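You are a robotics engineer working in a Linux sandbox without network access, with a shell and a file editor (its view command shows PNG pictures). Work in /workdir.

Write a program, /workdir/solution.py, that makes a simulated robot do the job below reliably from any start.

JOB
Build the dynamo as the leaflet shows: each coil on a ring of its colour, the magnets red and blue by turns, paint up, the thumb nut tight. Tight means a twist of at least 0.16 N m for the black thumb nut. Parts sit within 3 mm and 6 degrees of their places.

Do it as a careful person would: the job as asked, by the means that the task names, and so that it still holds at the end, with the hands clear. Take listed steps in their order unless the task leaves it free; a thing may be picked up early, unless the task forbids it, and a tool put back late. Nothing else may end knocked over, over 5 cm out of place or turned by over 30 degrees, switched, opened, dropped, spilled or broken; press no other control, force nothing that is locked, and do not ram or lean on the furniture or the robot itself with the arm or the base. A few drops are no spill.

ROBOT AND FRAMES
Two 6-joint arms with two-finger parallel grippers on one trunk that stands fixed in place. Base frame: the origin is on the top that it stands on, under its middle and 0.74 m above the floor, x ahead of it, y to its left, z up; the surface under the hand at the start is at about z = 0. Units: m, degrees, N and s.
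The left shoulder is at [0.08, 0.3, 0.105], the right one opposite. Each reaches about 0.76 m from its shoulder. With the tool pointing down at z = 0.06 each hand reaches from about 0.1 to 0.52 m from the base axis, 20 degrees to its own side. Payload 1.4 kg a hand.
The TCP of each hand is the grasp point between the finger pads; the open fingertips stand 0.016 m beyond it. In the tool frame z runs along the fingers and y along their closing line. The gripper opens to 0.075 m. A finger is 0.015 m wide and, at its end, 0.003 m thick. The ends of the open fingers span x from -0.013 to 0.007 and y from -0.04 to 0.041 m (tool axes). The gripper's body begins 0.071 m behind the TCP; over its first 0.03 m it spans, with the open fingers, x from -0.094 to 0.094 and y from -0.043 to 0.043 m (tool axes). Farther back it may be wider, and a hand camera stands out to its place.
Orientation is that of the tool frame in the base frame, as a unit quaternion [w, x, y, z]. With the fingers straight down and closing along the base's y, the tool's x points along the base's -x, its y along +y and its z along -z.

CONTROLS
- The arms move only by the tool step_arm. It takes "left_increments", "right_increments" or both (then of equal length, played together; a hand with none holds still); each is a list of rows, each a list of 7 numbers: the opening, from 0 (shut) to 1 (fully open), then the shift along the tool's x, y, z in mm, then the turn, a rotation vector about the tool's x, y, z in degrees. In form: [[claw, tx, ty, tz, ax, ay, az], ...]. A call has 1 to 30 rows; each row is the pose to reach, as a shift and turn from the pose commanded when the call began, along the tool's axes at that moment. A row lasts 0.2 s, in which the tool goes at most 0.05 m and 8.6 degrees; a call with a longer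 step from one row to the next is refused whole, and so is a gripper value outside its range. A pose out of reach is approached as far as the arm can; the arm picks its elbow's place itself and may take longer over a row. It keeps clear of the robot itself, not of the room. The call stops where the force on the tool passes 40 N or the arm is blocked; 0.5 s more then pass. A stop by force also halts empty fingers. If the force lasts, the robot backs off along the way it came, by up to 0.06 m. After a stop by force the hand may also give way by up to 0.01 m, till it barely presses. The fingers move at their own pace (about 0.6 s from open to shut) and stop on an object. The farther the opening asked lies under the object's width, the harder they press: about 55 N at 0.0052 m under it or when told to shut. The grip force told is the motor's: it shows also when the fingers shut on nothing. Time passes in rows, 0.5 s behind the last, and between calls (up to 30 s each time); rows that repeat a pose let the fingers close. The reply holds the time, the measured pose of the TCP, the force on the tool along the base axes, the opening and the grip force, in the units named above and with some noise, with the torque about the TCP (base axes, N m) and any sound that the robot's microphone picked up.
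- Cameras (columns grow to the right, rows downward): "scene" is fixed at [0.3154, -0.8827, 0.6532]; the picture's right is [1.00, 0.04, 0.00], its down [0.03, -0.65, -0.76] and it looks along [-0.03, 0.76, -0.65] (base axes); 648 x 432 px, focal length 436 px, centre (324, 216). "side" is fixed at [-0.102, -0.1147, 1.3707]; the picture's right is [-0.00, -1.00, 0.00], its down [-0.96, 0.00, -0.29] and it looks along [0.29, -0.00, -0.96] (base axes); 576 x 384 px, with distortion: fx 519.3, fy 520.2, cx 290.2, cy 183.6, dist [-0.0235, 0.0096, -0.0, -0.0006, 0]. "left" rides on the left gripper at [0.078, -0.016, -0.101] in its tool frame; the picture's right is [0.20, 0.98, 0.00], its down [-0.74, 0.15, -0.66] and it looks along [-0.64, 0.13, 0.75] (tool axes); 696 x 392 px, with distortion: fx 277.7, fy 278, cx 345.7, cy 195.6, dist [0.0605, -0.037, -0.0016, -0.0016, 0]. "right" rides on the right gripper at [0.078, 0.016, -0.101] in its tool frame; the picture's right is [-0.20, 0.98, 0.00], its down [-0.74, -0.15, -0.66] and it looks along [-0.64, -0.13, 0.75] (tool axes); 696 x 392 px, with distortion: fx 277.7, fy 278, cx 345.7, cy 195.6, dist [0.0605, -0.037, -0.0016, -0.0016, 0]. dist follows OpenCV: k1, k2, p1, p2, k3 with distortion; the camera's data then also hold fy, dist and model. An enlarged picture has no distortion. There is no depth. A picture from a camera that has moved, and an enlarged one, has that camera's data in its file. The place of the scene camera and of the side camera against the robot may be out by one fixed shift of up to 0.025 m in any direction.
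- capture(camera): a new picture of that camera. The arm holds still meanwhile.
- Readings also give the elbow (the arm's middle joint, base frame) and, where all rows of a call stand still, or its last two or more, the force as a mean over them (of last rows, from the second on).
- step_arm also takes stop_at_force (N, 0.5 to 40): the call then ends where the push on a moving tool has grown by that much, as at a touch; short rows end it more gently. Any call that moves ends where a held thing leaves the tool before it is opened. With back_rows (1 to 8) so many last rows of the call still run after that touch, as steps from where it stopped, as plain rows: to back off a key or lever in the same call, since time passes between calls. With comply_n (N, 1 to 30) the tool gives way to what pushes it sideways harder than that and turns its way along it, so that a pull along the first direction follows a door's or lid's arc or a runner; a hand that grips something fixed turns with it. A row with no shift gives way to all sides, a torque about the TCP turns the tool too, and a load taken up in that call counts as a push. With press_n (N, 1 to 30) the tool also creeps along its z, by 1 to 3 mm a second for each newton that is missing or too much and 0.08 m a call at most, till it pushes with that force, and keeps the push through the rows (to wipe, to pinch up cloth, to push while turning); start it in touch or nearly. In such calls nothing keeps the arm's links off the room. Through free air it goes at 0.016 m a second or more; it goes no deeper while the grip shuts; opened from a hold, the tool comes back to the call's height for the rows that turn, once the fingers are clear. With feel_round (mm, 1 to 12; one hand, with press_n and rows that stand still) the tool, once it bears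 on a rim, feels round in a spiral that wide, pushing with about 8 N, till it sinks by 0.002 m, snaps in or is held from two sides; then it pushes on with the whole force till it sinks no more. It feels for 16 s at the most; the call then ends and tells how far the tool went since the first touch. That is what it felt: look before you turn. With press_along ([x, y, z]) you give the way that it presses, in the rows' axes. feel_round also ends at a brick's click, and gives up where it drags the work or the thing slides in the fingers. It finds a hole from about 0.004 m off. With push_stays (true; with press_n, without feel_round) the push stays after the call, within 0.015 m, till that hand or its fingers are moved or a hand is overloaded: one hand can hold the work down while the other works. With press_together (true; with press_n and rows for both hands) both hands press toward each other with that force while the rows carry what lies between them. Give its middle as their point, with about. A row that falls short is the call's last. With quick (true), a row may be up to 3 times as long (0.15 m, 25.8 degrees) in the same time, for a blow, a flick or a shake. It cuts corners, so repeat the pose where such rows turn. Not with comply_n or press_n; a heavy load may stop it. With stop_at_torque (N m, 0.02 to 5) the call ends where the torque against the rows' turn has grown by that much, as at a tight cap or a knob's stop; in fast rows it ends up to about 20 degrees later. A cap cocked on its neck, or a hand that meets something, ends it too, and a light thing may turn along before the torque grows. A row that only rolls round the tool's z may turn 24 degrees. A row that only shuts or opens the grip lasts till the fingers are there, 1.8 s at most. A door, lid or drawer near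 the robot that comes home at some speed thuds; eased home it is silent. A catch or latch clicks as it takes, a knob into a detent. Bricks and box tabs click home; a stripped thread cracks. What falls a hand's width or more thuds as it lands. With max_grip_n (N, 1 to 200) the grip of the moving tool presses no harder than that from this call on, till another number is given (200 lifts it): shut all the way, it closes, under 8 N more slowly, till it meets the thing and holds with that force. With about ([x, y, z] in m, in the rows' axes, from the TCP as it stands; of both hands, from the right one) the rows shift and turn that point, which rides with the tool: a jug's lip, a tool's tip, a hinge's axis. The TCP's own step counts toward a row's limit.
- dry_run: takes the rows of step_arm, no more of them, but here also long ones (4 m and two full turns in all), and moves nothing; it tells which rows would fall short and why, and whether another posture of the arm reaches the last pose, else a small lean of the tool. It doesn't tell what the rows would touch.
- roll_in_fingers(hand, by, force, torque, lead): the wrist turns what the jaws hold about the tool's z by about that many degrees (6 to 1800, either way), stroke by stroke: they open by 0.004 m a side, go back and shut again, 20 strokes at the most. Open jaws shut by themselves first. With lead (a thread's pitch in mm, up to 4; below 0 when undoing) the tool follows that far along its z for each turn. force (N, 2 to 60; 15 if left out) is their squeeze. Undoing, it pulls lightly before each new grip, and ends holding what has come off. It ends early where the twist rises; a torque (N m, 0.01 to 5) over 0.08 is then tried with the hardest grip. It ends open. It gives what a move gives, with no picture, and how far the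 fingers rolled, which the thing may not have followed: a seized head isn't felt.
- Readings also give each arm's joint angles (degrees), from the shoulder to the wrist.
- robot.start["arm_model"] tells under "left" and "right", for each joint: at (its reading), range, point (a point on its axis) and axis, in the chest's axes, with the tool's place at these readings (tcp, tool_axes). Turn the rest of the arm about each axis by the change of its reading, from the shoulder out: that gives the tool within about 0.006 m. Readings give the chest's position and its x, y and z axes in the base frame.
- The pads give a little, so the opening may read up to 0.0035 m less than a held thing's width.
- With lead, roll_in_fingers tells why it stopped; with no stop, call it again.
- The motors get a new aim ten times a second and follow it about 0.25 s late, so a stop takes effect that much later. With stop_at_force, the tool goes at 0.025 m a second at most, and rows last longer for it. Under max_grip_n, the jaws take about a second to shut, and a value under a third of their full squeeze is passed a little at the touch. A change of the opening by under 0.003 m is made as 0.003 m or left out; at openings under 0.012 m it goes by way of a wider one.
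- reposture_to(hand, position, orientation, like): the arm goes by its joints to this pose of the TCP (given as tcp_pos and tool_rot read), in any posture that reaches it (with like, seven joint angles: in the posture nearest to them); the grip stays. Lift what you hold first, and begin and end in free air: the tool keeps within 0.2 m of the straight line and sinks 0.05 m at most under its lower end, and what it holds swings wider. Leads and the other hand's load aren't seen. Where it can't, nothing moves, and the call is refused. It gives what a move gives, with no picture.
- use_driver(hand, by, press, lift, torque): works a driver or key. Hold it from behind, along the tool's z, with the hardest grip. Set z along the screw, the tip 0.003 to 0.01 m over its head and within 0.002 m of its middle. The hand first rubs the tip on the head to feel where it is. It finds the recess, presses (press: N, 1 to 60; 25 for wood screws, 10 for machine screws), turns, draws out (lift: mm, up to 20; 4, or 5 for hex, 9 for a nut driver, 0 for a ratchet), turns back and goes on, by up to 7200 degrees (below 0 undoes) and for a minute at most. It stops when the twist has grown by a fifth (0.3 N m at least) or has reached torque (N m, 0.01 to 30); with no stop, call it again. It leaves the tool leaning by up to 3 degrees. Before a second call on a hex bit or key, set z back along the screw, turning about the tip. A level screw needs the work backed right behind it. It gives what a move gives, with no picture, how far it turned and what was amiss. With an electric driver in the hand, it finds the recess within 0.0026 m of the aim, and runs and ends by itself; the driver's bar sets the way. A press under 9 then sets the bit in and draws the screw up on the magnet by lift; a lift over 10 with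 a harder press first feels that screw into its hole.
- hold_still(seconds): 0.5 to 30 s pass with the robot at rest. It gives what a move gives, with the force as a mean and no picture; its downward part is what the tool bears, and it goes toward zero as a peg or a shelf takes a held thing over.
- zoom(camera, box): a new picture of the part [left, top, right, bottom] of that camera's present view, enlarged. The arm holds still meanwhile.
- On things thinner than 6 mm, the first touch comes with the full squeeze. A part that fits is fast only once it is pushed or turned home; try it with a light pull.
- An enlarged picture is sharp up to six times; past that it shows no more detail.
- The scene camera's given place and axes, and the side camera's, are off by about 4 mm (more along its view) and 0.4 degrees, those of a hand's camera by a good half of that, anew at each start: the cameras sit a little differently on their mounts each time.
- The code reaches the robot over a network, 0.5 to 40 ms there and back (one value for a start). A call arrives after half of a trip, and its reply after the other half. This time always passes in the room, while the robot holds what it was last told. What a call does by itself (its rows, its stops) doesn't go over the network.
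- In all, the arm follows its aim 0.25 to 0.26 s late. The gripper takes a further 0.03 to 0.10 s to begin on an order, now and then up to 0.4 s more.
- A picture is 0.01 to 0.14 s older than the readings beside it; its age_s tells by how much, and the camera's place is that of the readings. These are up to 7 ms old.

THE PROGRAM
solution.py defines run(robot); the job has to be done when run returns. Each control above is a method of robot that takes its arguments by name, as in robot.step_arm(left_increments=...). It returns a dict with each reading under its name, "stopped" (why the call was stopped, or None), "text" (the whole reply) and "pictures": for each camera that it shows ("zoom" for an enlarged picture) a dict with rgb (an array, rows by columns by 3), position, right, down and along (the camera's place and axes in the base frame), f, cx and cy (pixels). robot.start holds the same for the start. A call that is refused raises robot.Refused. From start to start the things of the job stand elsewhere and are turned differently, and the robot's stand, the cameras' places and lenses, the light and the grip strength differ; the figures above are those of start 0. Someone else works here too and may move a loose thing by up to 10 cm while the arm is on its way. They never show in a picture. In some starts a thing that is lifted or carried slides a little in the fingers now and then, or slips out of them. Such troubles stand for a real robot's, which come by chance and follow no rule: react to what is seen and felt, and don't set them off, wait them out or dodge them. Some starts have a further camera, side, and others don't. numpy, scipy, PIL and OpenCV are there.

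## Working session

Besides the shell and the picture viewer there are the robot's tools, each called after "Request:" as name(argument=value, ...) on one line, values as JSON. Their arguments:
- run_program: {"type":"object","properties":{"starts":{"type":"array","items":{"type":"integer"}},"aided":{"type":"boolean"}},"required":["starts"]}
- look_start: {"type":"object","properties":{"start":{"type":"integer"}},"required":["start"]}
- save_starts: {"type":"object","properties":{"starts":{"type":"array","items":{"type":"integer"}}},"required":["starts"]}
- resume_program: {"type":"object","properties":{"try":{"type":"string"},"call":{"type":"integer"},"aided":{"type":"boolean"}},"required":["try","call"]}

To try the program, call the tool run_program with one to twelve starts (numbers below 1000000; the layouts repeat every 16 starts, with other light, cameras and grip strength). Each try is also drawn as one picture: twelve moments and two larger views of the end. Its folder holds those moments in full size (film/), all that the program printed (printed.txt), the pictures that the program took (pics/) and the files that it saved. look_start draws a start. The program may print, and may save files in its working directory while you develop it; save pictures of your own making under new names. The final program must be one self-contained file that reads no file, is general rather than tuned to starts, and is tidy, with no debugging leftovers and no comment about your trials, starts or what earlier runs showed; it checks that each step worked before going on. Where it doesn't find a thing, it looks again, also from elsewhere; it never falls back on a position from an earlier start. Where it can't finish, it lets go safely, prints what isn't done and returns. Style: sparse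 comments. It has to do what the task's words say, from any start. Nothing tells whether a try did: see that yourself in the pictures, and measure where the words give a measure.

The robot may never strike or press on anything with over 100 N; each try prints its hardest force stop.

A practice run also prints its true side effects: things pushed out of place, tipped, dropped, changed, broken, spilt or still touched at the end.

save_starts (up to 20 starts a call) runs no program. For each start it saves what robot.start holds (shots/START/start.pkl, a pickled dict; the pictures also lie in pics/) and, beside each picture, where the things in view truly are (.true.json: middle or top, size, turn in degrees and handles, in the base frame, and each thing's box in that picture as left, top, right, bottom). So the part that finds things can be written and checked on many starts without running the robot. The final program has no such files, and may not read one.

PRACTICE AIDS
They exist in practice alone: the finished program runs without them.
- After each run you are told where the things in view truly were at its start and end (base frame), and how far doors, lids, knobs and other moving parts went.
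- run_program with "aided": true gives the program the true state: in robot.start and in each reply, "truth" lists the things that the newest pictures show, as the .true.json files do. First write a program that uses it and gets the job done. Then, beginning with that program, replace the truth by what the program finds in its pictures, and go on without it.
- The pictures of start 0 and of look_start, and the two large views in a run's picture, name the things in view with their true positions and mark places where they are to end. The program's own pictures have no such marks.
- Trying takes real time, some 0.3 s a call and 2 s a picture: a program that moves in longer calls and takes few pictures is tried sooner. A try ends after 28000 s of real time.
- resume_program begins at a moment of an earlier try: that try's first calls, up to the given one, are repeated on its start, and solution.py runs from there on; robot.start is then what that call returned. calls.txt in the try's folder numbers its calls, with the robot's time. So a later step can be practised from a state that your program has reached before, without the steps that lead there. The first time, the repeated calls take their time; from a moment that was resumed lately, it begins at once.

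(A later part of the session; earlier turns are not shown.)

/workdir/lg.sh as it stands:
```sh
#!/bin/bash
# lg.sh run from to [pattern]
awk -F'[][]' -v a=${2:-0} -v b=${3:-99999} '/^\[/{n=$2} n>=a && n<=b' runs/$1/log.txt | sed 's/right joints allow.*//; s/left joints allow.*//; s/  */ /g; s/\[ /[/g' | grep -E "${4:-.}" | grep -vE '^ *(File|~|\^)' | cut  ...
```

Request:
run_program(starts=[96,97,98,99,100,101,102,103,104,105,106,108])

```text
start 96: the program ran to its end; ended at 743 s after 503 calls; force stops 0; side effects: none; picture: runs/023_start96/film.png
truly, at the start (base frame, m): yellow coil middle [0.455, 0.011, 0.009], turned -109.0 degrees; green coil middle [0.138, 0.037, 0.009], turned -83.0 degrees; white coil middle [0.326, 0.027, 0.009], turned -138.0 degrees; yellow coil middle [0.25, 0.015, 0.009], turned -117.0 degrees; green coil middle [0.329, 0.281, 0.009], turned 31.0 degrees; white coil middle [0.318, 0.163, 0.009], turned -109.0 degrees; brass shaft sleeve middle [0.438, 0.072, 0.012], turned 59.0 degrees; rotor bearing middle [0.45, -0.062, 0.005], turned 171.0 degrees; magnet rotor middle [0.407, -0.324, 0.013], turned -93.0 degrees; rotor bearing middle [0.384, 0.144, 0.005], turned 4.0 degrees; red rotor magnet middle [0.289, -0.238, 0.008], turned -66.0 degrees; blue rotor magnet middle [0.265, -0.305, 0.008], turned -143.0 degrees; red rotor magnet middle [0.178, -0.18, 0.008], turned 11.0 degrees; blue rotor magnet middle [0.278, -0.402, 0.008], turned 86.0 degrees; black thumb nut middle [0.311, -0.54, 0.008], turned -101.0 degrees; stator plate middle [0.303, -0.11, 0.037], turned -90.0 degrees
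truly, at the end (base frame, m): yellow coil middle [0.33, -0.157, 0.021], turned -29.0 degrees; green coil middle [0.357, -0.11, 0.021], turned -88.0 degrees; white coil middle [0.33, -0.062, 0.021], turned -108.0 degrees; yellow coil middle [0.275, -0.063, 0.021], turned -37.0 degrees; green coil middle [0.249, -0.11, 0.021], turned -40.0 degrees; white coil middle [0.276, -0.157, 0.021], turned -145.0 degrees; brass shaft sleeve middle [0.303, -0.11, 0.024], turned 31.0 degrees; rotor bearing middle [0.303, -0.11, 0.04], turned 129.0 degrees; magnet rotor middle [0.303, -0.11, 0.049], turned -48.0 degrees; rotor bearing middle [0.303, -0.11, 0.059], turned -48.0 degrees; red rotor magnet middle [0.357, -0.113, 0.048], turned -48.0 degrees; blue rotor magnet middle [0.306, -0.055, 0.048], turned -96.0 degrees; red rotor magnet middle [0.248, -0.106, 0.048], turned 24.0 degrees; blue rotor magnet middle [0.299, -0.165, 0.048], turned 161.0 degrees; black thumb nut middle [0.303, -0.11, 0.072], turned -137.0 degrees; stator plate middle [0.303, -0.11, 0.037], turned -90.0 degrees
yellow coil is not where it |The dynamo is built.

start 97: the program ran to its end; ended at 738 s after 594 calls; force stops 0; side effects: none; picture: runs/023_start97/film.png
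truly, at the start (base frame, m): yellow coil middle [0.415, 0.022, 0.009], turned 95.0 degrees; green coil middle [0.076, -0.08, 0.009], turned -87.0 degrees; white coil middle [0.286, -0.057, 0.009], turned 102.0 degrees; yellow coil middle [0.307, 0.146, 0.009], turned 68.0 degrees; green coil middle [0.379, 0.158, 0.009], turned 134.0 degrees; white coil middle [0.157, -0.062, 0.009], turned 100.0 degrees; brass shaft sleeve middle [0.21, 0.005, 0.012], turned 74.0 degrees; rotor bearing middle [0.503, 0.092, 0.005], turned 106.0 degrees; magnet rotor middle [0.402, -0.419, 0.013], turned 22.0 degrees; rotor bearing middle [0.478, 0.022, 0.005], turned 3.0 degrees; red rotor magnet middle [0.179, -0.283, 0.008], turned -132.0 degrees; blue rotor magnet middle [0.152, -0.367, 0.008], turned -174.0 degrees; red rotor magnet middle [0.205, -0.432, 0.008], turned -122.0 degrees; blue rotor magnet middle [0.246, -0.517, 0.008], turned 40.0 degrees; black thumb nut middle [0.269, -0.449, 0.008], turned -79.0 degrees; stator plate middle [0.303, -0.21, 0.037], turned -90.0 degrees
truly, at the end (base frame, m): yellow coil middle [0.276, -0.162, 0.021], turned 25.0 degrees; green coil middle [0.358, -0.209, 0.021], turned -66.0 degrees; white coil middle [0.33, -0.163, 0.021], turned 132.0 degrees; yellow coil middle [0.331, -0.257, 0.021], turned 16.0 degrees; green coil middle [0.249, -0.21, 0.021], turned 80.0 degrees; white coil middle [0.276, -0.257, 0.021], turned 43.0 degrees; brass shaft sleeve middle [0.303, -0.21, 0.024], turned 32.0 degrees; rotor bearing middle [0.303, -0.21, 0.059], turned 63.0 degrees; magnet rotor middle [0.303, -0.209, 0.049], turned 65.0 degrees; rotor bearing middle [0.303, -0.21, 0.04], turned 10.0 degrees; red rotor magnet middle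 [0.355, -0.19, 0.048], turned -77.0 degrees; blue rotor magnet middle [0.284, -0.158, 0.048], turned -31.0 degrees; red rotor magnet middle [0.252, -0.227, 0.048], turned -55.0 degrees; blue rotor magnet middle [0.321, -0.261, 0.048], turned 100.0 degrees; black thumb nut middle [0.303, -0.21, 0.072], turned -135.0 degrees; stator plate middle [0.303, -0.21, 0.037], turned -90.0 degrees
Trying again: there is no wa|Trying again: there is no wa|The dynamo is built.

start 98: the program ran to its end; ended at 754 s after 659 calls; force stops 0; side effects: none; picture: runs/023_start98/film.png
truly, at the start (base frame, m): yellow coil middle [0.306, 0.261, 0.009], turned -94.0 degrees; green coil middle [0.128, 0.127, 0.009], turned -74.0 degrees; white coil middle [0.344, 0.176, 0.009], turned -111.0 degrees; yellow coil middle [0.33, 0.395, 0.009], turned 99.0 degrees; green coil middle [0.208, 0.392, 0.009], turned -68.0 degrees; white coil middle [0.199, 0.251, 0.009], turned 13.0 degrees; brass shaft sleeve middle [0.285, 0.199, 0.012], turned 160.0 degrees; rotor bearing middle [0.418, 0.202, 0.005], turned 69.0 degrees; magnet rotor middle [0.357, -0.144, 0.013], turned -172.0 degrees; rotor bearing middle [0.428, 0.325, 0.005], turned -172.0 degrees; red rotor magnet middle [0.077, 0.018, 0.008], turned -24.0 degrees; blue rotor magnet middle [0.039, -0.154, 0.008], turned 140.0 degrees; red rotor magnet middle [0.141, -0.165, 0.008], turned 174.0 degrees; blue rotor magnet middle [0.224, -0.232, 0.008], turned -154.0 degrees; black thumb nut middle [0.364, -0.319, 0.008], turned 155.0 degrees; dynamo leaflet middle [0.566, 0.132, 0.133], turned -90.0 degrees
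truly, at the end (base frame, m): yellow coil middle [0.226, 0.088, 0.021], turned -136.0 degrees; green coil middle [0.308, 0.04, 0.021], turned -53.0 degrees; white coil middle [0.28, 0.088, 0.021], turned -131.0 degrees; yellow coil middle [0.281, -0.007, 0.021], turned 83.0 degrees; green coil middle [0.199, 0.04, 0.021], turned -170.0 degrees; white coil middle [0.226, -0.007, 0.021], turned -48.0 degrees; brass shaft sleeve middle [0.253, 0.04, 0.024], turned 130.0 degrees; rotor bearing middle [0.253, 0.04, 0.04], turned 92.0 degrees; magnet rotor middle [0.253, 0.04, 0.049], turned -138.0 degrees; rotor bearing middle [0.253, 0.04, 0.059], turned 73.0 degrees; red rotor magnet middle [0.307, 0.038, 0.048], turned -95.0 degrees; blue rotor magnet middle [0.25, -0.014, 0.048], turned 120.0 degrees; red rotor magnet middle [0.197, 0.043, 0.048], turned -175.0 degrees; blue rotor magnet middle [0.255, 0.095, 0.048], turned -93.0 degrees; black thumb nut middle [0.253, 0.04, 0.072], turned 126.0 degrees; stator plate middle [0.253, 0.04, 0.037], turned -90.0 degrees
The dynamo is built.

start 99: the program ran to its end; ended at 737 s after 562 calls; force stops 0; side effects: none; picture: runs/023_start99/film.png
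truly, at the start (base frame, m): yellow coil middle [0.433, 0.118, 0.009], turned -109.0 degrees; green coil middle [0.256, 0.087, 0.009], turned -14.0 degrees; white coil middle [0.466, 0.017, 0.009], turned -63.0 degrees; yellow coil middle [0.117, 0.141, 0.009], turned 3.0 degrees; green coil middle [0.33, 0.063, 0.009], turned -94.0 degrees; white coil middle [0.171, -0.03, 0.009], turned -149.0 degrees; brass shaft sleeve middle [0.402, 0.206, 0.012], turned 147.0 degrees; rotor bearing middle [0.464, 0.18, 0.005], turned -40.0 degrees; magnet rotor middle [0.393, -0.375, 0.013], turned 176.0 degrees; rotor bearing middle [0.322, 0.141, 0.005], turned 51.0 degrees; red rotor magnet middle [0.162, -0.106, 0.008], turned -74.0 degrees; blue rotor magnet middle [0.263, -0.276, 0.008], turned -80.0 degrees; red rotor magnet middle [0.061, -0.153, 0.008], turned 38.0 degrees; blue rotor magnet middle [0.192, -0.423, 0.008], turned -165.0 degrees; black thumb nut middle [0.441, -0.5, 0.008], turned -18.0 degrees; stator plate middle [0.303, -0.11, 0.037], turned -90.0 degrees
truly, at the end (base frame, m): yellow coil middle [0.276, -0.062, 0.021], turned -130.0 degrees; green coil middle [0.249, -0.11, 0.021], turned -31.0 degrees; white coil middle [0.276, -0.158, 0.021], turned -92.0 degrees; yellow coil middle [0.33, -0.157, 0.021], turned -21.0 degrees; green coil middle [0.357, -0.11, 0.021], turned -55.0 degrees; white coil middle [0.33, -0.062, 0.021], turned -135.0 degrees; brass shaft sleeve middle [0.303, -0.11, 0.024], turned 105.0 degrees; rotor bearing middle [0.303, -0.11, 0.059], turned -91.0 degrees; magnet rotor middle [0.303, -0.11, 0.049], turned -133.0 degrees; rotor bearing middle [0.303, -0.11, 0.04], turned 6.0 degrees; red rotor magnet middle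 [0.357, -0.108, 0.048], turned -101.0 degrees; blue rotor magnet middle [0.3, -0.055, 0.048], turned -42.0 degrees; red rotor magnet middle [0.248, -0.112, 0.048], turned 6.0 degrees; blue rotor magnet middle [0.304, -0.165, 0.048], turned -63.0 degrees; black thumb nut middle [0.303, -0.11, 0.072], turned -72.0 degrees; stator plate middle [0.303, -0.11, 0.037], turned -90.0 degrees
The dynamo is built.

start 100: the program ran to its end; ended at 751 s after 536 calls; force stops 0; side effects: none; picture: runs/023_start100/film.png
truly, at the start (base frame, m): yellow coil middle [0.319, 0.317, 0.009], turned -89.0 degrees; green coil middle [0.174, 0.134, 0.009], turned -94.0 degrees; white coil middle [0.448, 0.179, 0.009], turned 55.0 degrees; yellow coil middle [0.222, 0.365, 0.009], turned 63.0 degrees; green coil middle [0.403, 0.378, 0.009], turned -98.0 degrees; white coil middle [0.24, 0.268, 0.009], turned 51.0 degrees; brass shaft sleeve middle [0.142, 0.397, 0.012], turned -95.0 degrees; rotor bearing middle [0.58, 0.365, 0.005], turned 88.0 degrees; magnet rotor middle [0.392, -0.103, 0.013], turned -97.0 degrees; rotor bearing middle [0.444, 0.035, 0.005], turned -175.0 degrees; red rotor magnet middle [0.134, 0.008, 0.008], turned -71.0 degrees; blue rotor magnet middle [0.275, -0.159, 0.008], turned -19.0 degrees; red rotor magnet middle [0.194, -0.091, 0.008], turned -16.0 degrees; blue rotor magnet middle [0.238, -0.258, 0.008], turned 150.0 degrees; black thumb nut middle [0.31, -0.351, 0.008], turned 8.0 degrees; stator plate middle [0.303, 0.09, 0.037], turned -90.0 degrees
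truly, at the end (base frame, m): yellow coil middle [0.276, 0.138, 0.021], turned -127.0 degrees; green coil middle [0.358, 0.09, 0.021], turned -77.0 degrees; white coil middle [0.331, 0.137, 0.021], turned 40.0 degrees; yellow coil middle [0.33, 0.043, 0.021], turned 40.0 degrees; green coil middle [0.249, 0.09, 0.021], turned -156.0 degrees; white coil middle [0.276, 0.043, 0.021], turned 13.0 degrees; brass shaft sleeve middle [0.303, 0.09, 0.024], turned -132.0 degrees; rotor bearing middle [0.303, 0.09, 0.059], turned 100.0 degrees; magnet rotor middle [0.303, 0.089, 0.049], turned 40.0 degrees; rotor bearing middle [0.303, 0.09, 0.04], turned -82.0 degrees; red rotor magnet middle [0.358, 0.084, 0.048], turned -33.0 degrees; blue rotor magnet middle [0.309, 0.144, 0.048], turned 41.0 degrees; red rotor magnet middle [0.248, 0.094, 0.048], turned 17.0 degrees; blue rotor magnet middle [0.297, 0.035, 0.048], turned -158.0 degrees; black thumb nut middle [0.303, 0.09, 0.072], turned -3.0 degrees; stator plate middle [0.303, 0.09, 0.037], turned -90.0 degrees
bearing has tilted in the fi|The dynamo is built.

start 101: the program ran to its end; ended at 713 s after 680 calls; force stops 0; side effects: none; picture: runs/023_start101/film.png
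truly, at the start (base frame, m): yellow coil middle [0.369, 0.324, 0.009], turned -140.0 degrees; green coil middle [0.122, 0.148, 0.009], turned -160.0 degrees; white coil middle [0.405, 0.258, 0.009], turned -104.0 degrees; yellow coil middle [0.192, 0.44, 0.009], turned 118.0 degrees; green coil middle [0.342, 0.392, 0.009], turned 162.0 degrees; white coil middle [0.179, 0.326, 0.009], turned -134.0 degrees; brass shaft sleeve middle [0.526, 0.369, 0.012], turned -125.0 degrees; rotor bearing middle [0.455, 0.168, 0.005], turned 63.0 degrees; magnet rotor middle [0.378, -0.149, 0.013], turned -91.0 degrees; rotor bearing middle [0.395, 0.476, 0.005], turned 73.0 degrees; red rotor magnet middle [0.205, -0.025, 0.008], turned -79.0 degrees; blue rotor magnet middle [0.188, -0.134, 0.008], turned -56.0 degrees; red rotor magnet middle [0.101, -0.026, 0.008], turned -41.0 degrees; blue rotor magnet middle [0.117, -0.222, 0.008], turned 117.0 degrees; black thumb nut middle [0.256, -0.26, 0.008], turned -91.0 degrees; stator plate middle [0.303, 0.09, 0.037], turned -90.0 degrees
truly, at the end (base frame, m): yellow coil middle [0.276, 0.138, 0.021], turned -92.0 degrees; green coil middle [0.358, 0.09, 0.021], turned -142.0 degrees; white coil middle [0.331, 0.138, 0.021], turned -109.0 degrees; yellow coil middle [0.331, 0.043, 0.021], turned 25.0 degrees; green coil middle [0.249, 0.09, 0.021], turned 94.0 degrees; white coil middle [0.276, 0.043, 0.021], turned 106.0 degrees; brass shaft sleeve middle [0.303, 0.091, 0.024], turned 114.0 degrees; rotor bearing middle [0.303, 0.09, 0.04], turned 78.0 degrees; magnet rotor middle [0.303, 0.09, 0.049], turned -60.0 degrees; rotor bearing middle [0.303, 0.09, 0.059], turned 0.0 degrees; red rotor magnet middle [0.356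, 0.076, 0.048], turned -51.0 degrees; blue rotor magnet middle [0.317, 0.144, 0.048], turned 4.0 degrees; red rotor magnet middle [0.25, 0.105, 0.048], turned -7.0 degrees; blue rotor magnet middle [0.289, 0.037, 0.048], turned 152.0 degrees; black thumb nut middle [0.303, 0.09, 0.072], turned -131.0 degrees; stator plate middle [0.303, 0.09, 0.037], turned -90.0 degrees
The dynamo is built.

start 102: the program ran to its end; ended at 655 s after 436 calls; force stops 0; side effects: none; picture: runs/023_start102/film.png
truly, at the start (base frame, m): yellow coil middle [0.362, 0.138, 0.009], turned -156.0 degrees; green coil middle [0.3, 0.117, 0.009], turned -69.0 degrees; white coil middle [0.432, 0.192, 0.009], turned -55.0 degrees; yellow coil middle [0.35, 0.296, 0.009], turned -28.0 degrees; green coil middle [0.332, 0.22, 0.009], turned 175.0 degrees; white coil middle [0.21, 0.163, 0.009], turned 65.0 degrees; brass shaft sleeve middle [0.465, 0.0, 0.012], turned 116.0 degrees; rotor bearing middle [0.497, 0.332, 0.005], turned 99.0 degrees; magnet rotor middle [0.418, -0.241, 0.013], turned -91.0 degrees; rotor bearing middle [0.283, 0.342, 0.005], turned 26.0 degrees; red rotor magnet middle [0.121, -0.041, 0.008], turned -83.0 degrees; blue rotor magnet middle [0.279, -0.152, 0.008], turned -60.0 degrees; red rotor magnet middle [0.213, -0.206, 0.008], turned 44.0 degrees; blue rotor magnet middle [0.259, -0.358, 0.008], turned 123.0 degrees; black thumb nut middle [0.333, -0.359, 0.008], turned 107.0 degrees; stator plate middle [0.303, -0.01, 0.037], turned -90.0 degrees
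truly, at the end (base frame, m): yellow coil middle [0.276, 0.037, 0.021], turned -180.0 degrees; green coil middle [0.358, -0.01, 0.021], turned -77.0 degrees; white coil middle [0.276, -0.058, 0.021], turned -98.0 degrees; yellow coil middle [0.331, -0.057, 0.021], turned -81.0 degrees; green coil middle [0.248, -0.01, 0.021], turned 133.0 degrees; white coil middle [0.33, 0.037, 0.021], turned 174.0 degrees; brass shaft sleeve middle [0.303, -0.01, 0.024], turned -8.0 degrees; rotor bearing middle [0.303, -0.01, 0.059], turned 31.0 degrees; magnet rotor middle [0.302, -0.01, 0.049], turned -48.0 degrees; rotor bearing middle [0.303, -0.01, 0.04], turned -38.0 degrees; red rotor magnet middle [0.357, -0.014, 0.048], turned -114.0 degrees; blue rotor magnet middle [0.306, 0.044, 0.048], turned 12.0 degrees; red rotor magnet middle [0.248, -0.007, 0.048], turned 72.0 degrees; blue rotor magnet middle [0.299, -0.065, 0.048], turned -162.0 degrees; black thumb nut middle [0.303, -0.01, 0.072], turned 50.0 degrees; stator plate middle [0.303, -0.01, 0.037], turned -90.0 degrees
The dynamo is built.

start 103: the program ran to its end; ended at 676 s after 535 calls; force stops 0; side effects: none; picture: runs/023_start103/film.png
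truly, at the start (base frame, m): yellow coil middle [0.206, 0.108, 0.009], turned -78.0 degrees; green coil middle [0.147, 0.115, 0.009], turned -177.0 degrees; white coil middle [0.358, 0.076, 0.009], turned -93.0 degrees; yellow coil middle [0.242, 0.248, 0.009], turned -100.0 degrees; green coil middle [0.203, 0.344, 0.009], turned 82.0 degrees; white coil middle [0.36, 0.195, 0.009], turned -66.0 degrees; brass shaft sleeve middle [0.421, 0.009, 0.012], turned -79.0 degrees; rotor bearing middle [0.41, -0.07, 0.005], turned 77.0 degrees; magnet rotor middle [0.331, -0.282, 0.013], turned 1.0 degrees; rotor bearing middle [0.273, 0.123, 0.005], turned -62.0 degrees; red rotor magnet middle [0.065, -0.155, 0.008], turned 12.0 degrees; blue rotor magnet middle [0.181, -0.318, 0.008], turned 68.0 degrees; red rotor magnet middle [0.139, -0.192, 0.008], turned 32.0 degrees; blue rotor magnet middle [0.206, -0.391, 0.008], turned -107.0 degrees; black thumb nut middle [0.296, -0.408, 0.008], turned 65.0 degrees; stator plate middle [0.253, -0.06, 0.037], turned -90.0 degrees
truly, at the end (base frame, m): yellow coil middle [0.226, -0.012, 0.021], turned -77.0 degrees; green coil middle [0.308, -0.06, 0.021], turned -171.0 degrees; white coil middle [0.28, -0.013, 0.021], turned -173.0 degrees; yellow coil middle [0.281, -0.107, 0.021], turned -57.0 degrees; green coil middle [0.199, -0.06, 0.021], turned -7.0 degrees; white coil middle [0.226, -0.107, 0.021], turned -114.0 degrees; brass shaft sleeve middle [0.253, -0.06, 0.024], turned 40.0 degrees; rotor bearing middle [0.253, -0.06, 0.04], turned 64.0 degrees; magnet rotor middle [0.253, -0.06, 0.049], turned 47.0 degrees; rotor bearing middle [0.253, -0.06, 0.059], turned -87.0 degrees; red rotor magnet middle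 [0.198, -0.061, 0.048], turned -2.0 degrees; blue rotor magnet middle [0.251, -0.004, 0.048], turned 161.0 degrees; red rotor magnet middle [0.308, -0.057, 0.048], turned 54.0 degrees; blue rotor magnet middle [0.254, -0.115, 0.048], turned -3.0 degrees; black thumb nut middle [0.253, -0.06, 0.072], turned 23.0 degrees; stator plate middle [0.253, -0.06, 0.037], turned -90.0 degrees
The dynamo is built.

start 104: the program ran to its end; ended at 643 s after 470 calls; force stops 0; side effects: none; picture: runs/023_start104/film.png
truly, at the start (base frame, m): yellow coil middle [0.366, 0.239, 0.009], turned -44.0 degrees; green coil middle [0.284, 0.132, 0.009], turned -121.0 degrees; white coil middle [0.442, 0.048, 0.009], turned -144.0 degrees; yellow coil middle [0.189, 0.374, 0.009], turned 57.0 degrees; green coil middle [0.508, 0.189, 0.009], turned 82.0 degrees; white coil middle [0.157, 0.199, 0.009], turned -29.0 degrees; brass shaft sleeve middle [0.418, 0.315, 0.012], turned -7.0 degrees; rotor bearing middle [0.428, 0.377, 0.005], turned 38.0 degrees; magnet rotor middle [0.405, -0.231, 0.013], turned -97.0 degrees; rotor bearing middle [0.098, 0.047, 0.005], turned -139.0 degrees; red rotor magnet middle [0.138, -0.07, 0.008], turned -94.0 degrees; blue rotor magnet middle [0.051, -0.1, 0.008], turned -94.0 degrees; red rotor magnet middle [0.217, -0.135, 0.008], turned -146.0 degrees; blue rotor magnet middle [0.34, -0.412, 0.008], turned 66.0 degrees; black thumb nut middle [0.404, -0.381, 0.008], turned -77.0 degrees; dynamo leaflet middle [0.605, -0.077, 0.133], turned -90.0 degrees
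truly, at the end (base frame, m): yellow coil middle [0.276, 0.037, 0.021], turned -84.0 degrees; green coil middle [0.358, -0.01, 0.021], turned -131.0 degrees; white coil middle [0.331, 0.037, 0.021], turned -145.0 degrees; yellow coil middle [0.331, -0.057, 0.021], turned 13.0 degrees; green coil middle [0.249, -0.01, 0.021], turned -123.0 degrees; white coil middle [0.276, -0.057, 0.021], turned -73.0 degrees; brass shaft sleeve middle [0.303, -0.01, 0.024], turned -62.0 degrees; rotor bearing middle [0.303, -0.01, 0.059], turned -29.0 degrees; magnet rotor middle [0.303, -0.01, 0.049], turned -56.0 degrees; rotor bearing middle [0.303, -0.01, 0.04], turned -164.0 degrees; red rotor magnet middle [0.249, 0.001, 0.048], turned -63.0 degrees; blue rotor magnet middle [0.314, 0.044, 0.048], turned -48.0 degrees; red rotor magnet middle [0.356, -0.02, 0.048], turned -149.0 degrees; blue rotor magnet middle [0.292, -0.063, 0.048], turned 138.0 degrees; black thumb nut middle [0.303, -0.01, 0.072], turned -131.0 degrees; stator plate middle [0.303, -0.01, 0.037], turned -90.0 degrees
The dynamo is built.

start 105: the program ran to its end; ended at 761 s after 633 calls; force stops 0; side effects: none; picture: runs/023_start105/film.png
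truly, at the start (base frame, m): yellow coil middle [0.374, 0.13, 0.009], turned -70.0 degrees; green coil middle [0.245, 0.02, 0.009], turned -94.0 degrees; white coil middle [0.304, 0.054, 0.009], turned 16.0 degrees; yellow coil middle [0.138, 0.249, 0.009], turned -123.0 degrees; green coil middle [0.275, 0.127, 0.009], turned -147.0 degrees; white coil middle [0.195, 0.149, 0.009], turned 163.0 degrees; brass shaft sleeve middle [0.401, 0.028, 0.012], turned -180.0 degrees; rotor bearing middle [0.118, 0.017, 0.005], turned -9.0 degrees; magnet rotor middle [0.364, -0.291, 0.013], turned -94.0 degrees; rotor bearing middle [0.387, -0.08, 0.005], turned -55.0 degrees; red rotor magnet middle [0.054, -0.155, 0.008], turned 122.0 degrees; blue rotor magnet middle [0.153, -0.407, 0.008], turned 55.0 degrees; red rotor magnet middle [0.211, -0.353, 0.008], turned 44.0 degrees; blue rotor magnet middle [0.34, -0.425, 0.008], turned -46.0 degrees; black thumb nut middle [0.418, -0.525, 0.008], turned 41.0 degrees; dynamo leaflet middle [0.57, -0.114, 0.133], turned -89.0 degrees
truly, at the end (base frame, m): yellow coil middle [0.226, -0.063, 0.021], turned -118.0 degrees; green coil middle [0.307, -0.109, 0.021], turned -117.0 degrees; white coil middle [0.28, -0.062, 0.021], turned 38.0 degrees; yellow coil middle [0.28, -0.157, 0.021], turned 137.0 degrees; green coil middle [0.199, -0.11, 0.021], turned 179.0 degrees; white coil middle [0.226, -0.157, 0.021], turned 122.0 degrees; brass shaft sleeve middle [0.253, -0.11, 0.024], turned 122.0 degrees; rotor bearing middle [0.253, -0.11, 0.059], turned -25.0 degrees; magnet rotor middle [0.253, -0.11, 0.049], turned -49.0 degrees; rotor bearing middle [0.253, -0.11, 0.04], turned -44.0 degrees; red rotor magnet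 middle [0.307, -0.114, 0.048], turned 100.0 degrees; blue rotor magnet middle [0.256, -0.056, 0.048], turned -164.0 degrees; red rotor magnet middle [0.198, -0.106, 0.048], turned 124.0 degrees; blue rotor magnet middle [0.248, -0.165, 0.048], turned 29.0 degrees; black thumb nut middle [0.253, -0.11, 0.072], turned 6.0 degrees; stator plate middle [0.253, -0.11, 0.037], turned -90.0 degrees
yellow coil slipped out of t|The dynamo is built.

start 106: the program ran to its end; ended at 751 s after 504 calls; force stops 0; side effects: none; picture: runs/023_start106/film.png
truly, at the start (base frame, m): yellow coil middle [0.329, 0.288, 0.009], turned -11.0 degrees; green coil middle [0.115, 0.158, 0.009], turned -115.0 degrees; white coil middle [0.235, 0.126, 0.009], turned 14.0 degrees; yellow coil middle [0.277, 0.413, 0.009], turned -10.0 degrees; green coil middle [0.365, 0.226, 0.009], turned -141.0 degrees; white coil middle [0.319, 0.135, 0.009], turned -87.0 degrees; brass shaft sleeve middle [0.262, 0.352, 0.012], turned 108.0 degrees; rotor bearing middle [0.266, 0.207, 0.005], turned 118.0 degrees; magnet rotor middle [0.396, -0.22, 0.013], turned -87.0 degrees; rotor bearing middle [0.467, 0.257, 0.005], turned 167.0 degrees; red rotor magnet middle [0.157, -0.098, 0.008], turned -57.0 degrees; blue rotor magnet middle [0.049, -0.109, 0.008], turned -135.0 degrees; red rotor magnet middle [0.191, -0.173, 0.008], turned 80.0 degrees; blue rotor magnet middle [0.268, -0.378, 0.008], turned 130.0 degrees; black thumb nut middle [0.469, -0.387, 0.008], turned 123.0 degrees; stator plate middle [0.303, -0.01, 0.037], turned -90.0 degrees
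truly, at the end (base frame, m): yellow coil middle [0.276, 0.038, 0.021], turned -61.0 degrees; green coil middle [0.249, -0.01, 0.021], turned 177.0 degrees; white coil middle [0.276, -0.058, 0.021], turned -1.0 degrees; yellow coil middle [0.33, -0.057, 0.021], turned -33.0 degrees; green coil middle [0.358, -0.01, 0.021], turned -174.0 degrees; white coil middle [0.331, 0.038, 0.021], turned 10.0 degrees; brass shaft sleeve middle [0.303, -0.01, 0.024], turned 37.0 degrees; rotor bearing middle [0.303, -0.01, 0.04], turned 90.0 degrees; magnet rotor middle [0.302, -0.01, 0.049], turned -48.0 degrees; rotor bearing middle [0.303, -0.01, 0.059], turned 72.0 degrees; red rotor magnet middle [0.357, -0.013, 0.048], turned -78.0 degrees; blue rotor magnet middle [0.306, 0.045, 0.048], turned -89.0 degrees; red rotor magnet middle [0.248, -0.006, 0.048], turned 93.0 degrees; blue rotor magnet middle [0.298, -0.065, 0.048], turned -150.0 degrees; black thumb nut middle [0.303, -0.01, 0.072], turned 72.0 degrees; stator plate middle [0.303, -0.01, 0.037], turned -90.0 degrees
The dynamo is built.

start 108: the program ran to its end; ended at 689 s after 514 calls; force stops 0; side effects: none; picture: runs/023_start108/film.png
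truly, at the start (base frame, m): yellow coil middle [0.43, 0.087, 0.009], turned -97.0 degrees; green coil middle [0.178, -0.05, 0.009], turned -170.0 degrees; white coil middle [0.35, 0.033, 0.009], turned 155.0 degrees; yellow coil middle [0.142, 0.187, 0.009], turned 112.0 degrees; green coil middle [0.425, 0.019, 0.009], turned 141.0 degrees; white coil middle [0.188, 0.026, 0.009], turned -129.0 degrees; brass shaft sleeve middle [0.38, 0.16, 0.012], turned -32.0 degrees; rotor bearing middle [0.446, -0.102, 0.005], turned 62.0 degrees; magnet rotor middle [0.385, -0.33, 0.013], turned -88.0 degrees; rotor bearing middle [0.371, 0.096, 0.005], turned -174.0 degrees; red rotor magnet middle [0.223, -0.228, 0.008], turned -135.0 degrees; blue rotor magnet middle [0.154, -0.238, 0.008], turned -178.0 degrees; red rotor magnet middle [0.268, -0.342, 0.008], turned -90.0 degrees; blue rotor magnet middle [0.194, -0.354, 0.008], turned -171.0 degrees; black thumb nut middle [0.508, -0.483, 0.008], turned -2.0 degrees; stator plate middle [0.303, -0.11, 0.037], turned -90.0 degrees
truly, at the end (base frame, m): yellow coil middle [0.276, -0.063, 0.021], turned -126.0 degrees; green coil middle [0.357, -0.11, 0.021], turned 157.0 degrees; white coil middle [0.33, -0.063, 0.021], turned -173.0 degrees; yellow coil middle [0.33, -0.157, 0.021], turned 43.0 degrees; green coil middle [0.249, -0.11, 0.021], turned 114.0 degrees; white coil middle [0.276, -0.157, 0.021], turned -164.0 degrees; brass shaft sleeve middle [0.303, -0.11, 0.024], turned -76.0 degrees; rotor bearing middle [0.303, -0.11, 0.04], turned 43.0 degrees; magnet rotor middle [0.303, -0.11, 0.049], turned -40.0 degrees; rotor bearing middle [0.303, -0.11, 0.059], turned -67.0 degrees; red rotor magnet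 middle [0.357, -0.105, 0.048], turned -114.0 degrees; blue rotor magnet middle [0.297, -0.056, 0.048], turned -134.0 degrees; blue rotor magnet middle [0.307, -0.165, 0.048], turned -67.0 degrees; black thumb nut middle [0.303, -0.11, 0.072], turned 45.0 degrees; stator plate middle [0.303, -0.11, 0.037], turned -90.0 degrees; dynamo leaflet middle [0.603, -0.089, 0.133], turned -89.0 degrees
sleeve is not where it was.|The dynamo is built.
```

```bash
cd /workdir; ls runs/023_start108 runs/023_start108/film; cat ex/a.log ex/b.log; W=220 ./lg.sh 023_start108 0 9999 'see_in_seat|PRINT|!!'; echo; W=220 ./lg.sh 023_start97 0 9999 'PRINT|!!|>> |<< plan'
```

```text
runs/023_start108:
calls.txt
film
film.png
log.txt
pics
printed.txt
rec.pkl
solution.py

runs/023_start108/film:
00_0s.png
01_27s.png
02_78s.png
03_107s.png
04_139s.png
05_176s.png
06_221s.png
07_274s.png
08_343s.png
09_451s.png
10_563s.png
11_689s.png
*green|green coil slipped out of th|*white|white coil slipped out of th|*bearing|bearing slipped out of the f
022_start73 replay: diverged at 694: capture vs step_arm 697 27
*yellow|yellow coil slipped out of t|bearing is not where it was.|*red|red magnet slipped out of th|*blue|blue magnet slipped out of t|fingers missed the blue magn|fingers missed the blue magn|Not finished, as the blue ma
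bearing is not where it was.|*bearing|bearing slipped out of the f|*red|red magnet slipped out of th|Not finished, as OK to nut. 
green coil is not where it w|*green|green coil slipped out of th|*sleeve|sleeve slipped out of the fi|*bearing|bearing slipped out of the f|*red|red magnet slipped out of th|Not finished, as OK to nut. 
*bearing|bearing slipped out of the f|*red|red magnet slipped out of th|*blue|blue magnet slipped out of t|Not finished, as OK to nut. 
*white|white coil slipped out of th|*yellow|yellow coil slipped out of t|*rotor|rotor slipped out of the fin|*red|red magnet slipped out of th|rotor is not where it was.|Not finished, as OK to nut. 
yellow coil is not where it |*yellow|yellow coil slipped out of t|*bearing|bearing slipped out of the f|left arm did not get through
022_start74 replay: diverged at 614: capture vs step_arm 617 26
*white|white coil slipped out of th|fingers missed the white coi|*yellow|yellow coil slipped out of t|*rotor|rotor slipped out of the fin|*blue|blue magnet slipped out of t|Not finished, as OK to nut. 
*green|green coil slipped out of th|white coil slipped out of th|*white|white coil slipped out of th|Trying again: there is no wa|Not finished, as OK to nut. 
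*white|white coil slipped out of th|*yellow|yellow coil slipped out of t|green coil slipped out of th|*green|green coil slipped out of th|*rotor|rotor slipped out of the fin|bearing slipped out of the f|Not finished, as OK to nut. 
*white|white coil slipped out of th|*green|green coil slipped out of th|*yellow|yellow coil slipped out of t|*rotor|rotor slipped out of the fin|Not finished, as OK to nut. 
*green|green coil slipped out of th|*blue|blue magnet slipped out of t|Not finished, as the blue ma
[46] << see_in_seat right green seat(stator,[54. 0. 12.]) = [0.43 0.04 0.4 ] tilt [0.08 0.13] yaw -0.0 fit([356.64 -115.09 12.82] tilt [0.12 0.06] yaw -1.2 q 0.99/0.97 n 139)
[65] << see_in_seat right white seat(stator,[27. 47. 12.]) = [0.06 0.51 0.57] tilt [-0.03 0.03] yaw -0.0 fit([330.85 -66.95 13.01] tilt [0.01 0.04] yaw -1.1 q 1.00/0.94 n 137)
[86] << see_in_seat left yellow seat(stator,[-27. 47. 12.]) = [0.3 0.89 0.67] tilt [0.01 -0.01] yaw -0.1 fit([276.69 -65.38 12.87] tilt [0.06 0.01] yaw -1.0 q 1.00/0.95 n 128)
[104] << see_in_seat left green seat(stator,[-54. 0. 12.]) = [-0.46 0.38 0.42] tilt [0.22 -0.02] yaw 0.0 fit([247.71 -110.32 12.23] tilt [0.17 -0.03] yaw -1.0 q 1.00/0.99 n 131)
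[126] << see_in_seat right white seat(stator,[-27. -47. 12.]) = [-0.65 -0.15 0.53] tilt [0.04 -0.08] yaw -0.0 fit([275.03 -158.6 12.99] tilt [-0.15 0.13] yaw -0.6 q 0.98/0.96 n 130)
[166] << see_in_seat right yellow seat(stator,[27. -47. 12.]) = [0.16 -0.64 0.53] tilt [0.02 -0.04] yaw 0.0 fit([329.53 -158.19 12.53] tilt [0.06 -0.08] yaw -0.4 q 1.00/0.97 n 125)
[169] !! close_look Trouble the sleeve is not where it was fit([373.45 170.71 3.79] tilt [-0.02 -0. ] yaw -0.0 q 0.01/0.01 n 196)
[169] PRINT Trying again: the sleeve is not where it was.
[198] << see_in_seat left sleeve seat(stator,[0. 0. 12.]) = [-0.07 0.7 0.84] tilt [-0.02 -0.02] yaw -0.0 fit([302.25 -109.04 12.86] tilt [-0.14 -0.08] yaw -0.3 q 0.99/0.99 n 147)
[217] << see_in_seat right bearing seat(stator,[0. 0. 36.]) = [0.13 0.14 -0.63] tilt [0.03 -0.07] yaw -0.1 fit([301.76 -110.21 35.64] tilt [0.17 -0.08] yaw -0.4 q 1.00/1.00 n 151)
[237] << see_in_seat right rotor seat(stator,[0. 0. 36.]) = [-0.52 -0.17 1.62] tilt [0.16 -0.06] yaw 2.8 fit([301.57 -110.34 37.62] tilt [0.16 -0.06] yaw 2.5 q 0.98/0.98 n 725)
[254] << see_in_seat right bearing seat(rotor,[0. 0. 19.]) = [1.06 -0.46 -1.61] tilt [-0.1 0.2] yaw -0.0 fit([302.59 -110.82 53.82] tilt [-0.07 0.19] yaw 2.3 q 1.00/0.95 n 167)
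[277] << see_in_seat right red seat(rotor,[55. 0. 4.]) = [0. 0. 0.] tilt [0. 0.] yaw 0.0 fit([301.89 -111.56 36.5 ] tilt [0.09 3.03] yaw 3.0 q 0.98/0.98 n 538)
[296] << see_in_seat right red seat(rotor,[-55. 0. 4.]) = [0. 0. 0.] tilt [0. 0.] yaw 0.0 fit([302.6 -111.34 36.45] tilt [0.11 -0.18] yaw 2.9 q 0.94/0.94 n 499)
[362] << see_in_seat right blue seat(rotor,[0. 55. 4.]) = [-0. -0. -0.75] tilt [0. 0.] yaw 0.0 fit([301.57 -112.11 36.27] tilt [0.08 -0.39] yaw 4.2 q 0.95/0.95 n 555)
[391] << see_in_seat right blue seat(rotor,[-0. -55. 4.]) = [-0. -0. -0.5] tilt [0. 0.] yaw 0.0 fit([301.29 -111.89 36.22] tilt [0. -0.07] yaw 5.0 q 0.95/0.95 n 444)
[417] << see_in_seat right nut seat(rotor,[0. 0. 28.]) = [0. 0. 8.5] tilt [0. 0.] yaw 0.0 fit([301.31 -109.73 36.19] tilt [0.05 -0.41] yaw 4.9 q 0.94/0.94 n 472)
[513] << see_in_seat right nut seat(rotor,[0. 0. 28.]) = [0. 0. 1.25] tilt [0. 0.] yaw 0.0 fit([300.95 -112.27 35.83] tilt [0.36 -0.05] yaw 4.8 q 0.93/0.93 n 473)
[513] PRINT The dynamo is built.

[0] >> survey
[26] >> mount green seat(stator,[54. 0. 12.])
[44] << plan green@[75.4 -81.4 0. ] seat(stator,[54. 0. 12.]) = (right, 0, [356.1 -212.44 32. ] tilt [180. 0.] yaw -163.5)
[44] >> pick right green@[75.4 -81.4 0. ] 0 0.00
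[76] >> push_in right seat(stator,[54. 0. 12.]) [354.19 -212.94 11.99] tilt [-0.07 -0.06] yaw -0.2 False
[81] >> mount white seat(stator,[27. 47. 12.])
[81] << plan white@[285.5 -59.6 0. ] seat(stator,[27. 47. 12.]) = (right, 0, [327.52 -166.37 32. ] tilt [180. 0.] yaw -103.4)
[81] >> pick right white@[285.5 -59.6 0. ] 0 50.00
[95] >> push_in right seat(stator,[27. 47. 12.]) [328.8 -165.63 11.83] tilt [0.19 0.03] yaw -0.1 False
[100] >> mount yellow seat(stator,[-27. 47. 12.])
[100] << plan yellow@[414.2 20.7 0. ] seat(stator,[-27. 47. 12.]) = (right, 0, [274.86 -165.48 32. ] tilt [180. 0.] yaw -127.9)
[100] >> pick right yellow@[414.2 20.7 0. ] 0 20.00
[116] >> push_in right seat(stator,[-27. 47. 12.]) [275.33 -165.16 12.08] tilt [-0.07 0.06] yaw -0.1 False
[121] >> mount green seat(stator,[-54. 0. 12.])
[122] << plan green@[381.2 151.1 0. ] seat(stator,[-54. 0. 12.])
[122] >> hand_over green@[381.2 151.1 0. ]
[122] >> pick left green@[381.2 151.1 0. ] 0 0.00
[130] >> set_down left [285. 30. 0.] [285. 30. 20.] tilt [180. 0.] yaw 129.8
[134] << plan green@[284.7 29.7 0. ] seat(stator,[-54. 0. 12.]) = (right, 0, [248.11 -211.88 32. ] tilt [180. 0.] yaw -164.9)
[134] >> pick right green@[284.7 29.7 0. ] 0 -10.00
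[147] >> push_in right seat(stator,[-54. 0. 12.]) [248.35 -210.3 11.98] tilt [-0.24 0.12] yaw 0.2 False
[152] >> mount white seat(stator,[-27. -47. 12.])
[153] << plan white@[156.9 -64.4 0. ] seat(stator,[-27. -47. 12.]) = (right, 0, [275.33 -257.54 32. ] tilt [180. 0.] yaw 121.2)
[153] >> pick right white@[156.9 -64.4 0. ] 0 -70.00
[169] >> push_in right seat(stator,[-27. -47. 12.]) [276.64 -257.13 12.15] tilt [-0.15 0.09] yaw 0.4 False
[174] >> mount yellow seat(stator,[27. -47. 12.])
[174] << plan yellow@[311. 140.6 0. ] seat(stator,[27. -47. 12.]) = (right, 0, [330.44 -257.11 32. ] tilt [180. 0.] yaw -171.0)
[174] >> pick right yellow@[311. 140.6 0. ] 0 0.00
[177] !! pick Trouble there is no way to take the yellow coil
[177] PRINT Trying again: there is no way to take the yellow coil.
[177] >> free_hand
[180] << plan yellow@[306.8 150.1 1.5] seat(stator,[27. -47. 12.]) = (right, 16, [327.79 -258.59 33.31] tilt [-79.58 143.4 ] yaw -151.0)
[180] >> pick right yellow@[306.8 150.1 1.5] 16 20.22
[194] >> push_in right seat(stator,[27. -47. 12.]) [331.57 -256.28 11.53] tilt [0.04 -0.1 ] yaw 0.4 False
[199] >> mount sleeve seat(stator,[0. 0. 12.])
[199] << plan sleeve@[209.8 3.9 0. ] seat(stator,[0. 0. 12.]) = (right, 0, [304.14 -209.81 37. ] tilt [180. 0.] yaw -159.7)
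[199] >> pick right sleeve@[209.8 3.9 0. ] 0 0.00
[212] >> push_in right seat(stator,[0. 0. 12.]) [304.16 -209.52 11.73] tilt [0.01 -0.02] yaw 0.3 False
[217] >> mount bearing seat(stator,[0. 0. 36.])
[217] << plan bearing@[481. 23.3 0. ] seat(stator,[0. 0. 36.])
[217] >> hand_over bearing@[481. 23.3 0. ]
[217] >> pick left bearing@[481. 23.3 0. ] 0 0.00
[220] !! pick Trouble there is no way to take the bearing
[220] PRINT Trying again: there is no way to take the bearing.
[220] >> free_hand
[223] << plan bearing@[479.6 12.7 -0.4] seat(stator,[0. 0. 36.])
[223] >> hand_over bearing@[479.6 12.7 -0.4]
[223] >> pick left bearing@[479.6 12.7 -0.4] -12 -59.71
[230] >> set_down left [315. 0. 0.] [314.23 -2.15 19.91] tilt [-158.25 56.4 ] yaw 70.4
[234] << plan bearing@[313.7 0.4 0. ] seat(stator,[0. 0. 36.]) = (right, 0, [304.29 -209.73 54.8 ] tilt [180. 0.] yaw -159.7)
[234] >> pick right bearing@[313.7 0.4 0. ] 0 0.00
[252] >> push_in right seat(stator,[0. 0. 36.]) [303.82 -208.85 35.94] tilt [-0.01 -0.04] yaw 0.6 False
[257] >> mount rotor seat(stator,[0. 0. 36.])
[257] << plan rotor@[402.8 -425.3 0. ] seat(stator,[0. 0. 36.]) = (right, 0, [303.88 -208.89 63. ] tilt [180. 0.] yaw -159.5)
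[262] >> pick right rotor@[402.8 -425.3 0. ] 0 0.00
[276] >> push_in right seat(stator,[0. 0. 36.]) [303.89 -208.89 36. ] tilt [0. 0.] yaw 0.6 False
[281] >> mount bearing seat(rotor,[0. 0. 19.])
[281] << plan bearing@[502.9 85.6 0. ] seat(rotor,[0. 0. 19.])
[281] >> hand_over bearing@[502.9 85.6 0. ]
[281] >> pick left bearing@[502.9 85.6 0. ] 20 0.00
[288] >> set_down left [315. 0. 0.] [312.56 2.87 20.23] tilt [121.87 103.67] yaw 130.4
[292] << plan bearing@[315.3 0. 0. ] seat(rotor,[0. 0. 19.]) = (right, 0, [303.89 -208.89 73.8 ] tilt [180. 0.] yaw -159.5)
[292] >> pick right bearing@[315.3 0. 0. ] 0 0.00
[310] >> push_in right seat(rotor,[0. 0. 19.]) [303.83 -209.23 55.1 ] tilt [-0.07 0.02] yaw 18.1 False
[315] >> tamp right bearing seat(rotor,[0. 0. 19.])
[325] >> mount red seat(rotor,[55. 0. 4.])
[333] << plan red@[178.5 -286.3 0. ] seat(rotor,[55. 0. 4.]) = (right, 0, [356.15 -192.22 64.22] tilt [180. 0.] yaw -160.0)
[333] >> pick right red@[178.5 -286.3 0. ] 0 0.00
[354] >> push_in right seat(rotor,[55. 0. 4.]) [355.65 -192.35 39.7 ] tilt [-0.03 -0.29] yaw 18.1 False
[359] >> mount red seat(rotor,[-55. 0. 4.])
[360] << plan red@[201.1 -436.2 0. ] seat(rotor,[-55. 0. 4.]) = (right, 0, [251.44 -226.57 65.73] tilt [180. 0.] yaw -159.0)
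[360] >> pick right red@[201.1 -436.2 0. ] 0 0.00
[383] >> push_in right seat(rotor,[-55. 0. 4.]) [252.08 -226.21 41.34] tilt [-0.5 1.47] yaw 18.0 False
[388] >> mount blue seat(rotor,[0. 55. 4.])
[411] << plan blue@[147.6 -370.5 0. ] seat(rotor,[0. 55. 4.]) = (right, 0, [286.55 -157.31 64.19] tilt [180. 0.] yaw -117.8)
[411] >> pick right blue@[147.6 -370.5 0. ] 0 30.00
[450] >> push_in right seat(rotor,[0. 55. 4.]) [286.42 -157.42 39.73] tilt [0.26 -0.39] yaw 17.8 False
[455] >> mount blue seat(rotor,[-0. -55. 4.])
[455] << plan blue@[242.7 -522.5 0. ] seat(rotor,[-0. -55. 4.]) = (right, 0, [320.51 -261.98 64.32] tilt [180. 0.] yaw 148.3)
[455] >> pick right blue@[242.7 -522.5 0. ] 0 -40.00
[471] >> push_in right seat(rotor,[-0. -55. 4.]) [320.56 -262.01 40.08] tilt [-0.5 -0.17] yaw 18.4 False
[476] >> mount nut seat(rotor,[0. 0. 28.])
[476] << plan nut@[267.9 -454.7 0. ] seat(rotor,[0. 0. 28.]) = (right, 0, [303.11 -209.7 84.5 ] tilt [180. 0.] yaw -159.6)
[476] >> pick right nut@[267.9 -454.7 0. ] 0 0.00
[490] >> push_in right seat(rotor,[0. 0. 28.]) [302.86 -209.35 64.06] tilt [0.06 -0.15] yaw 19.9 False
[496] >> screw_down right seat(rotor,[0. 0. 28.]) 10.50
[593] PRINT The dynamo is built.
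```

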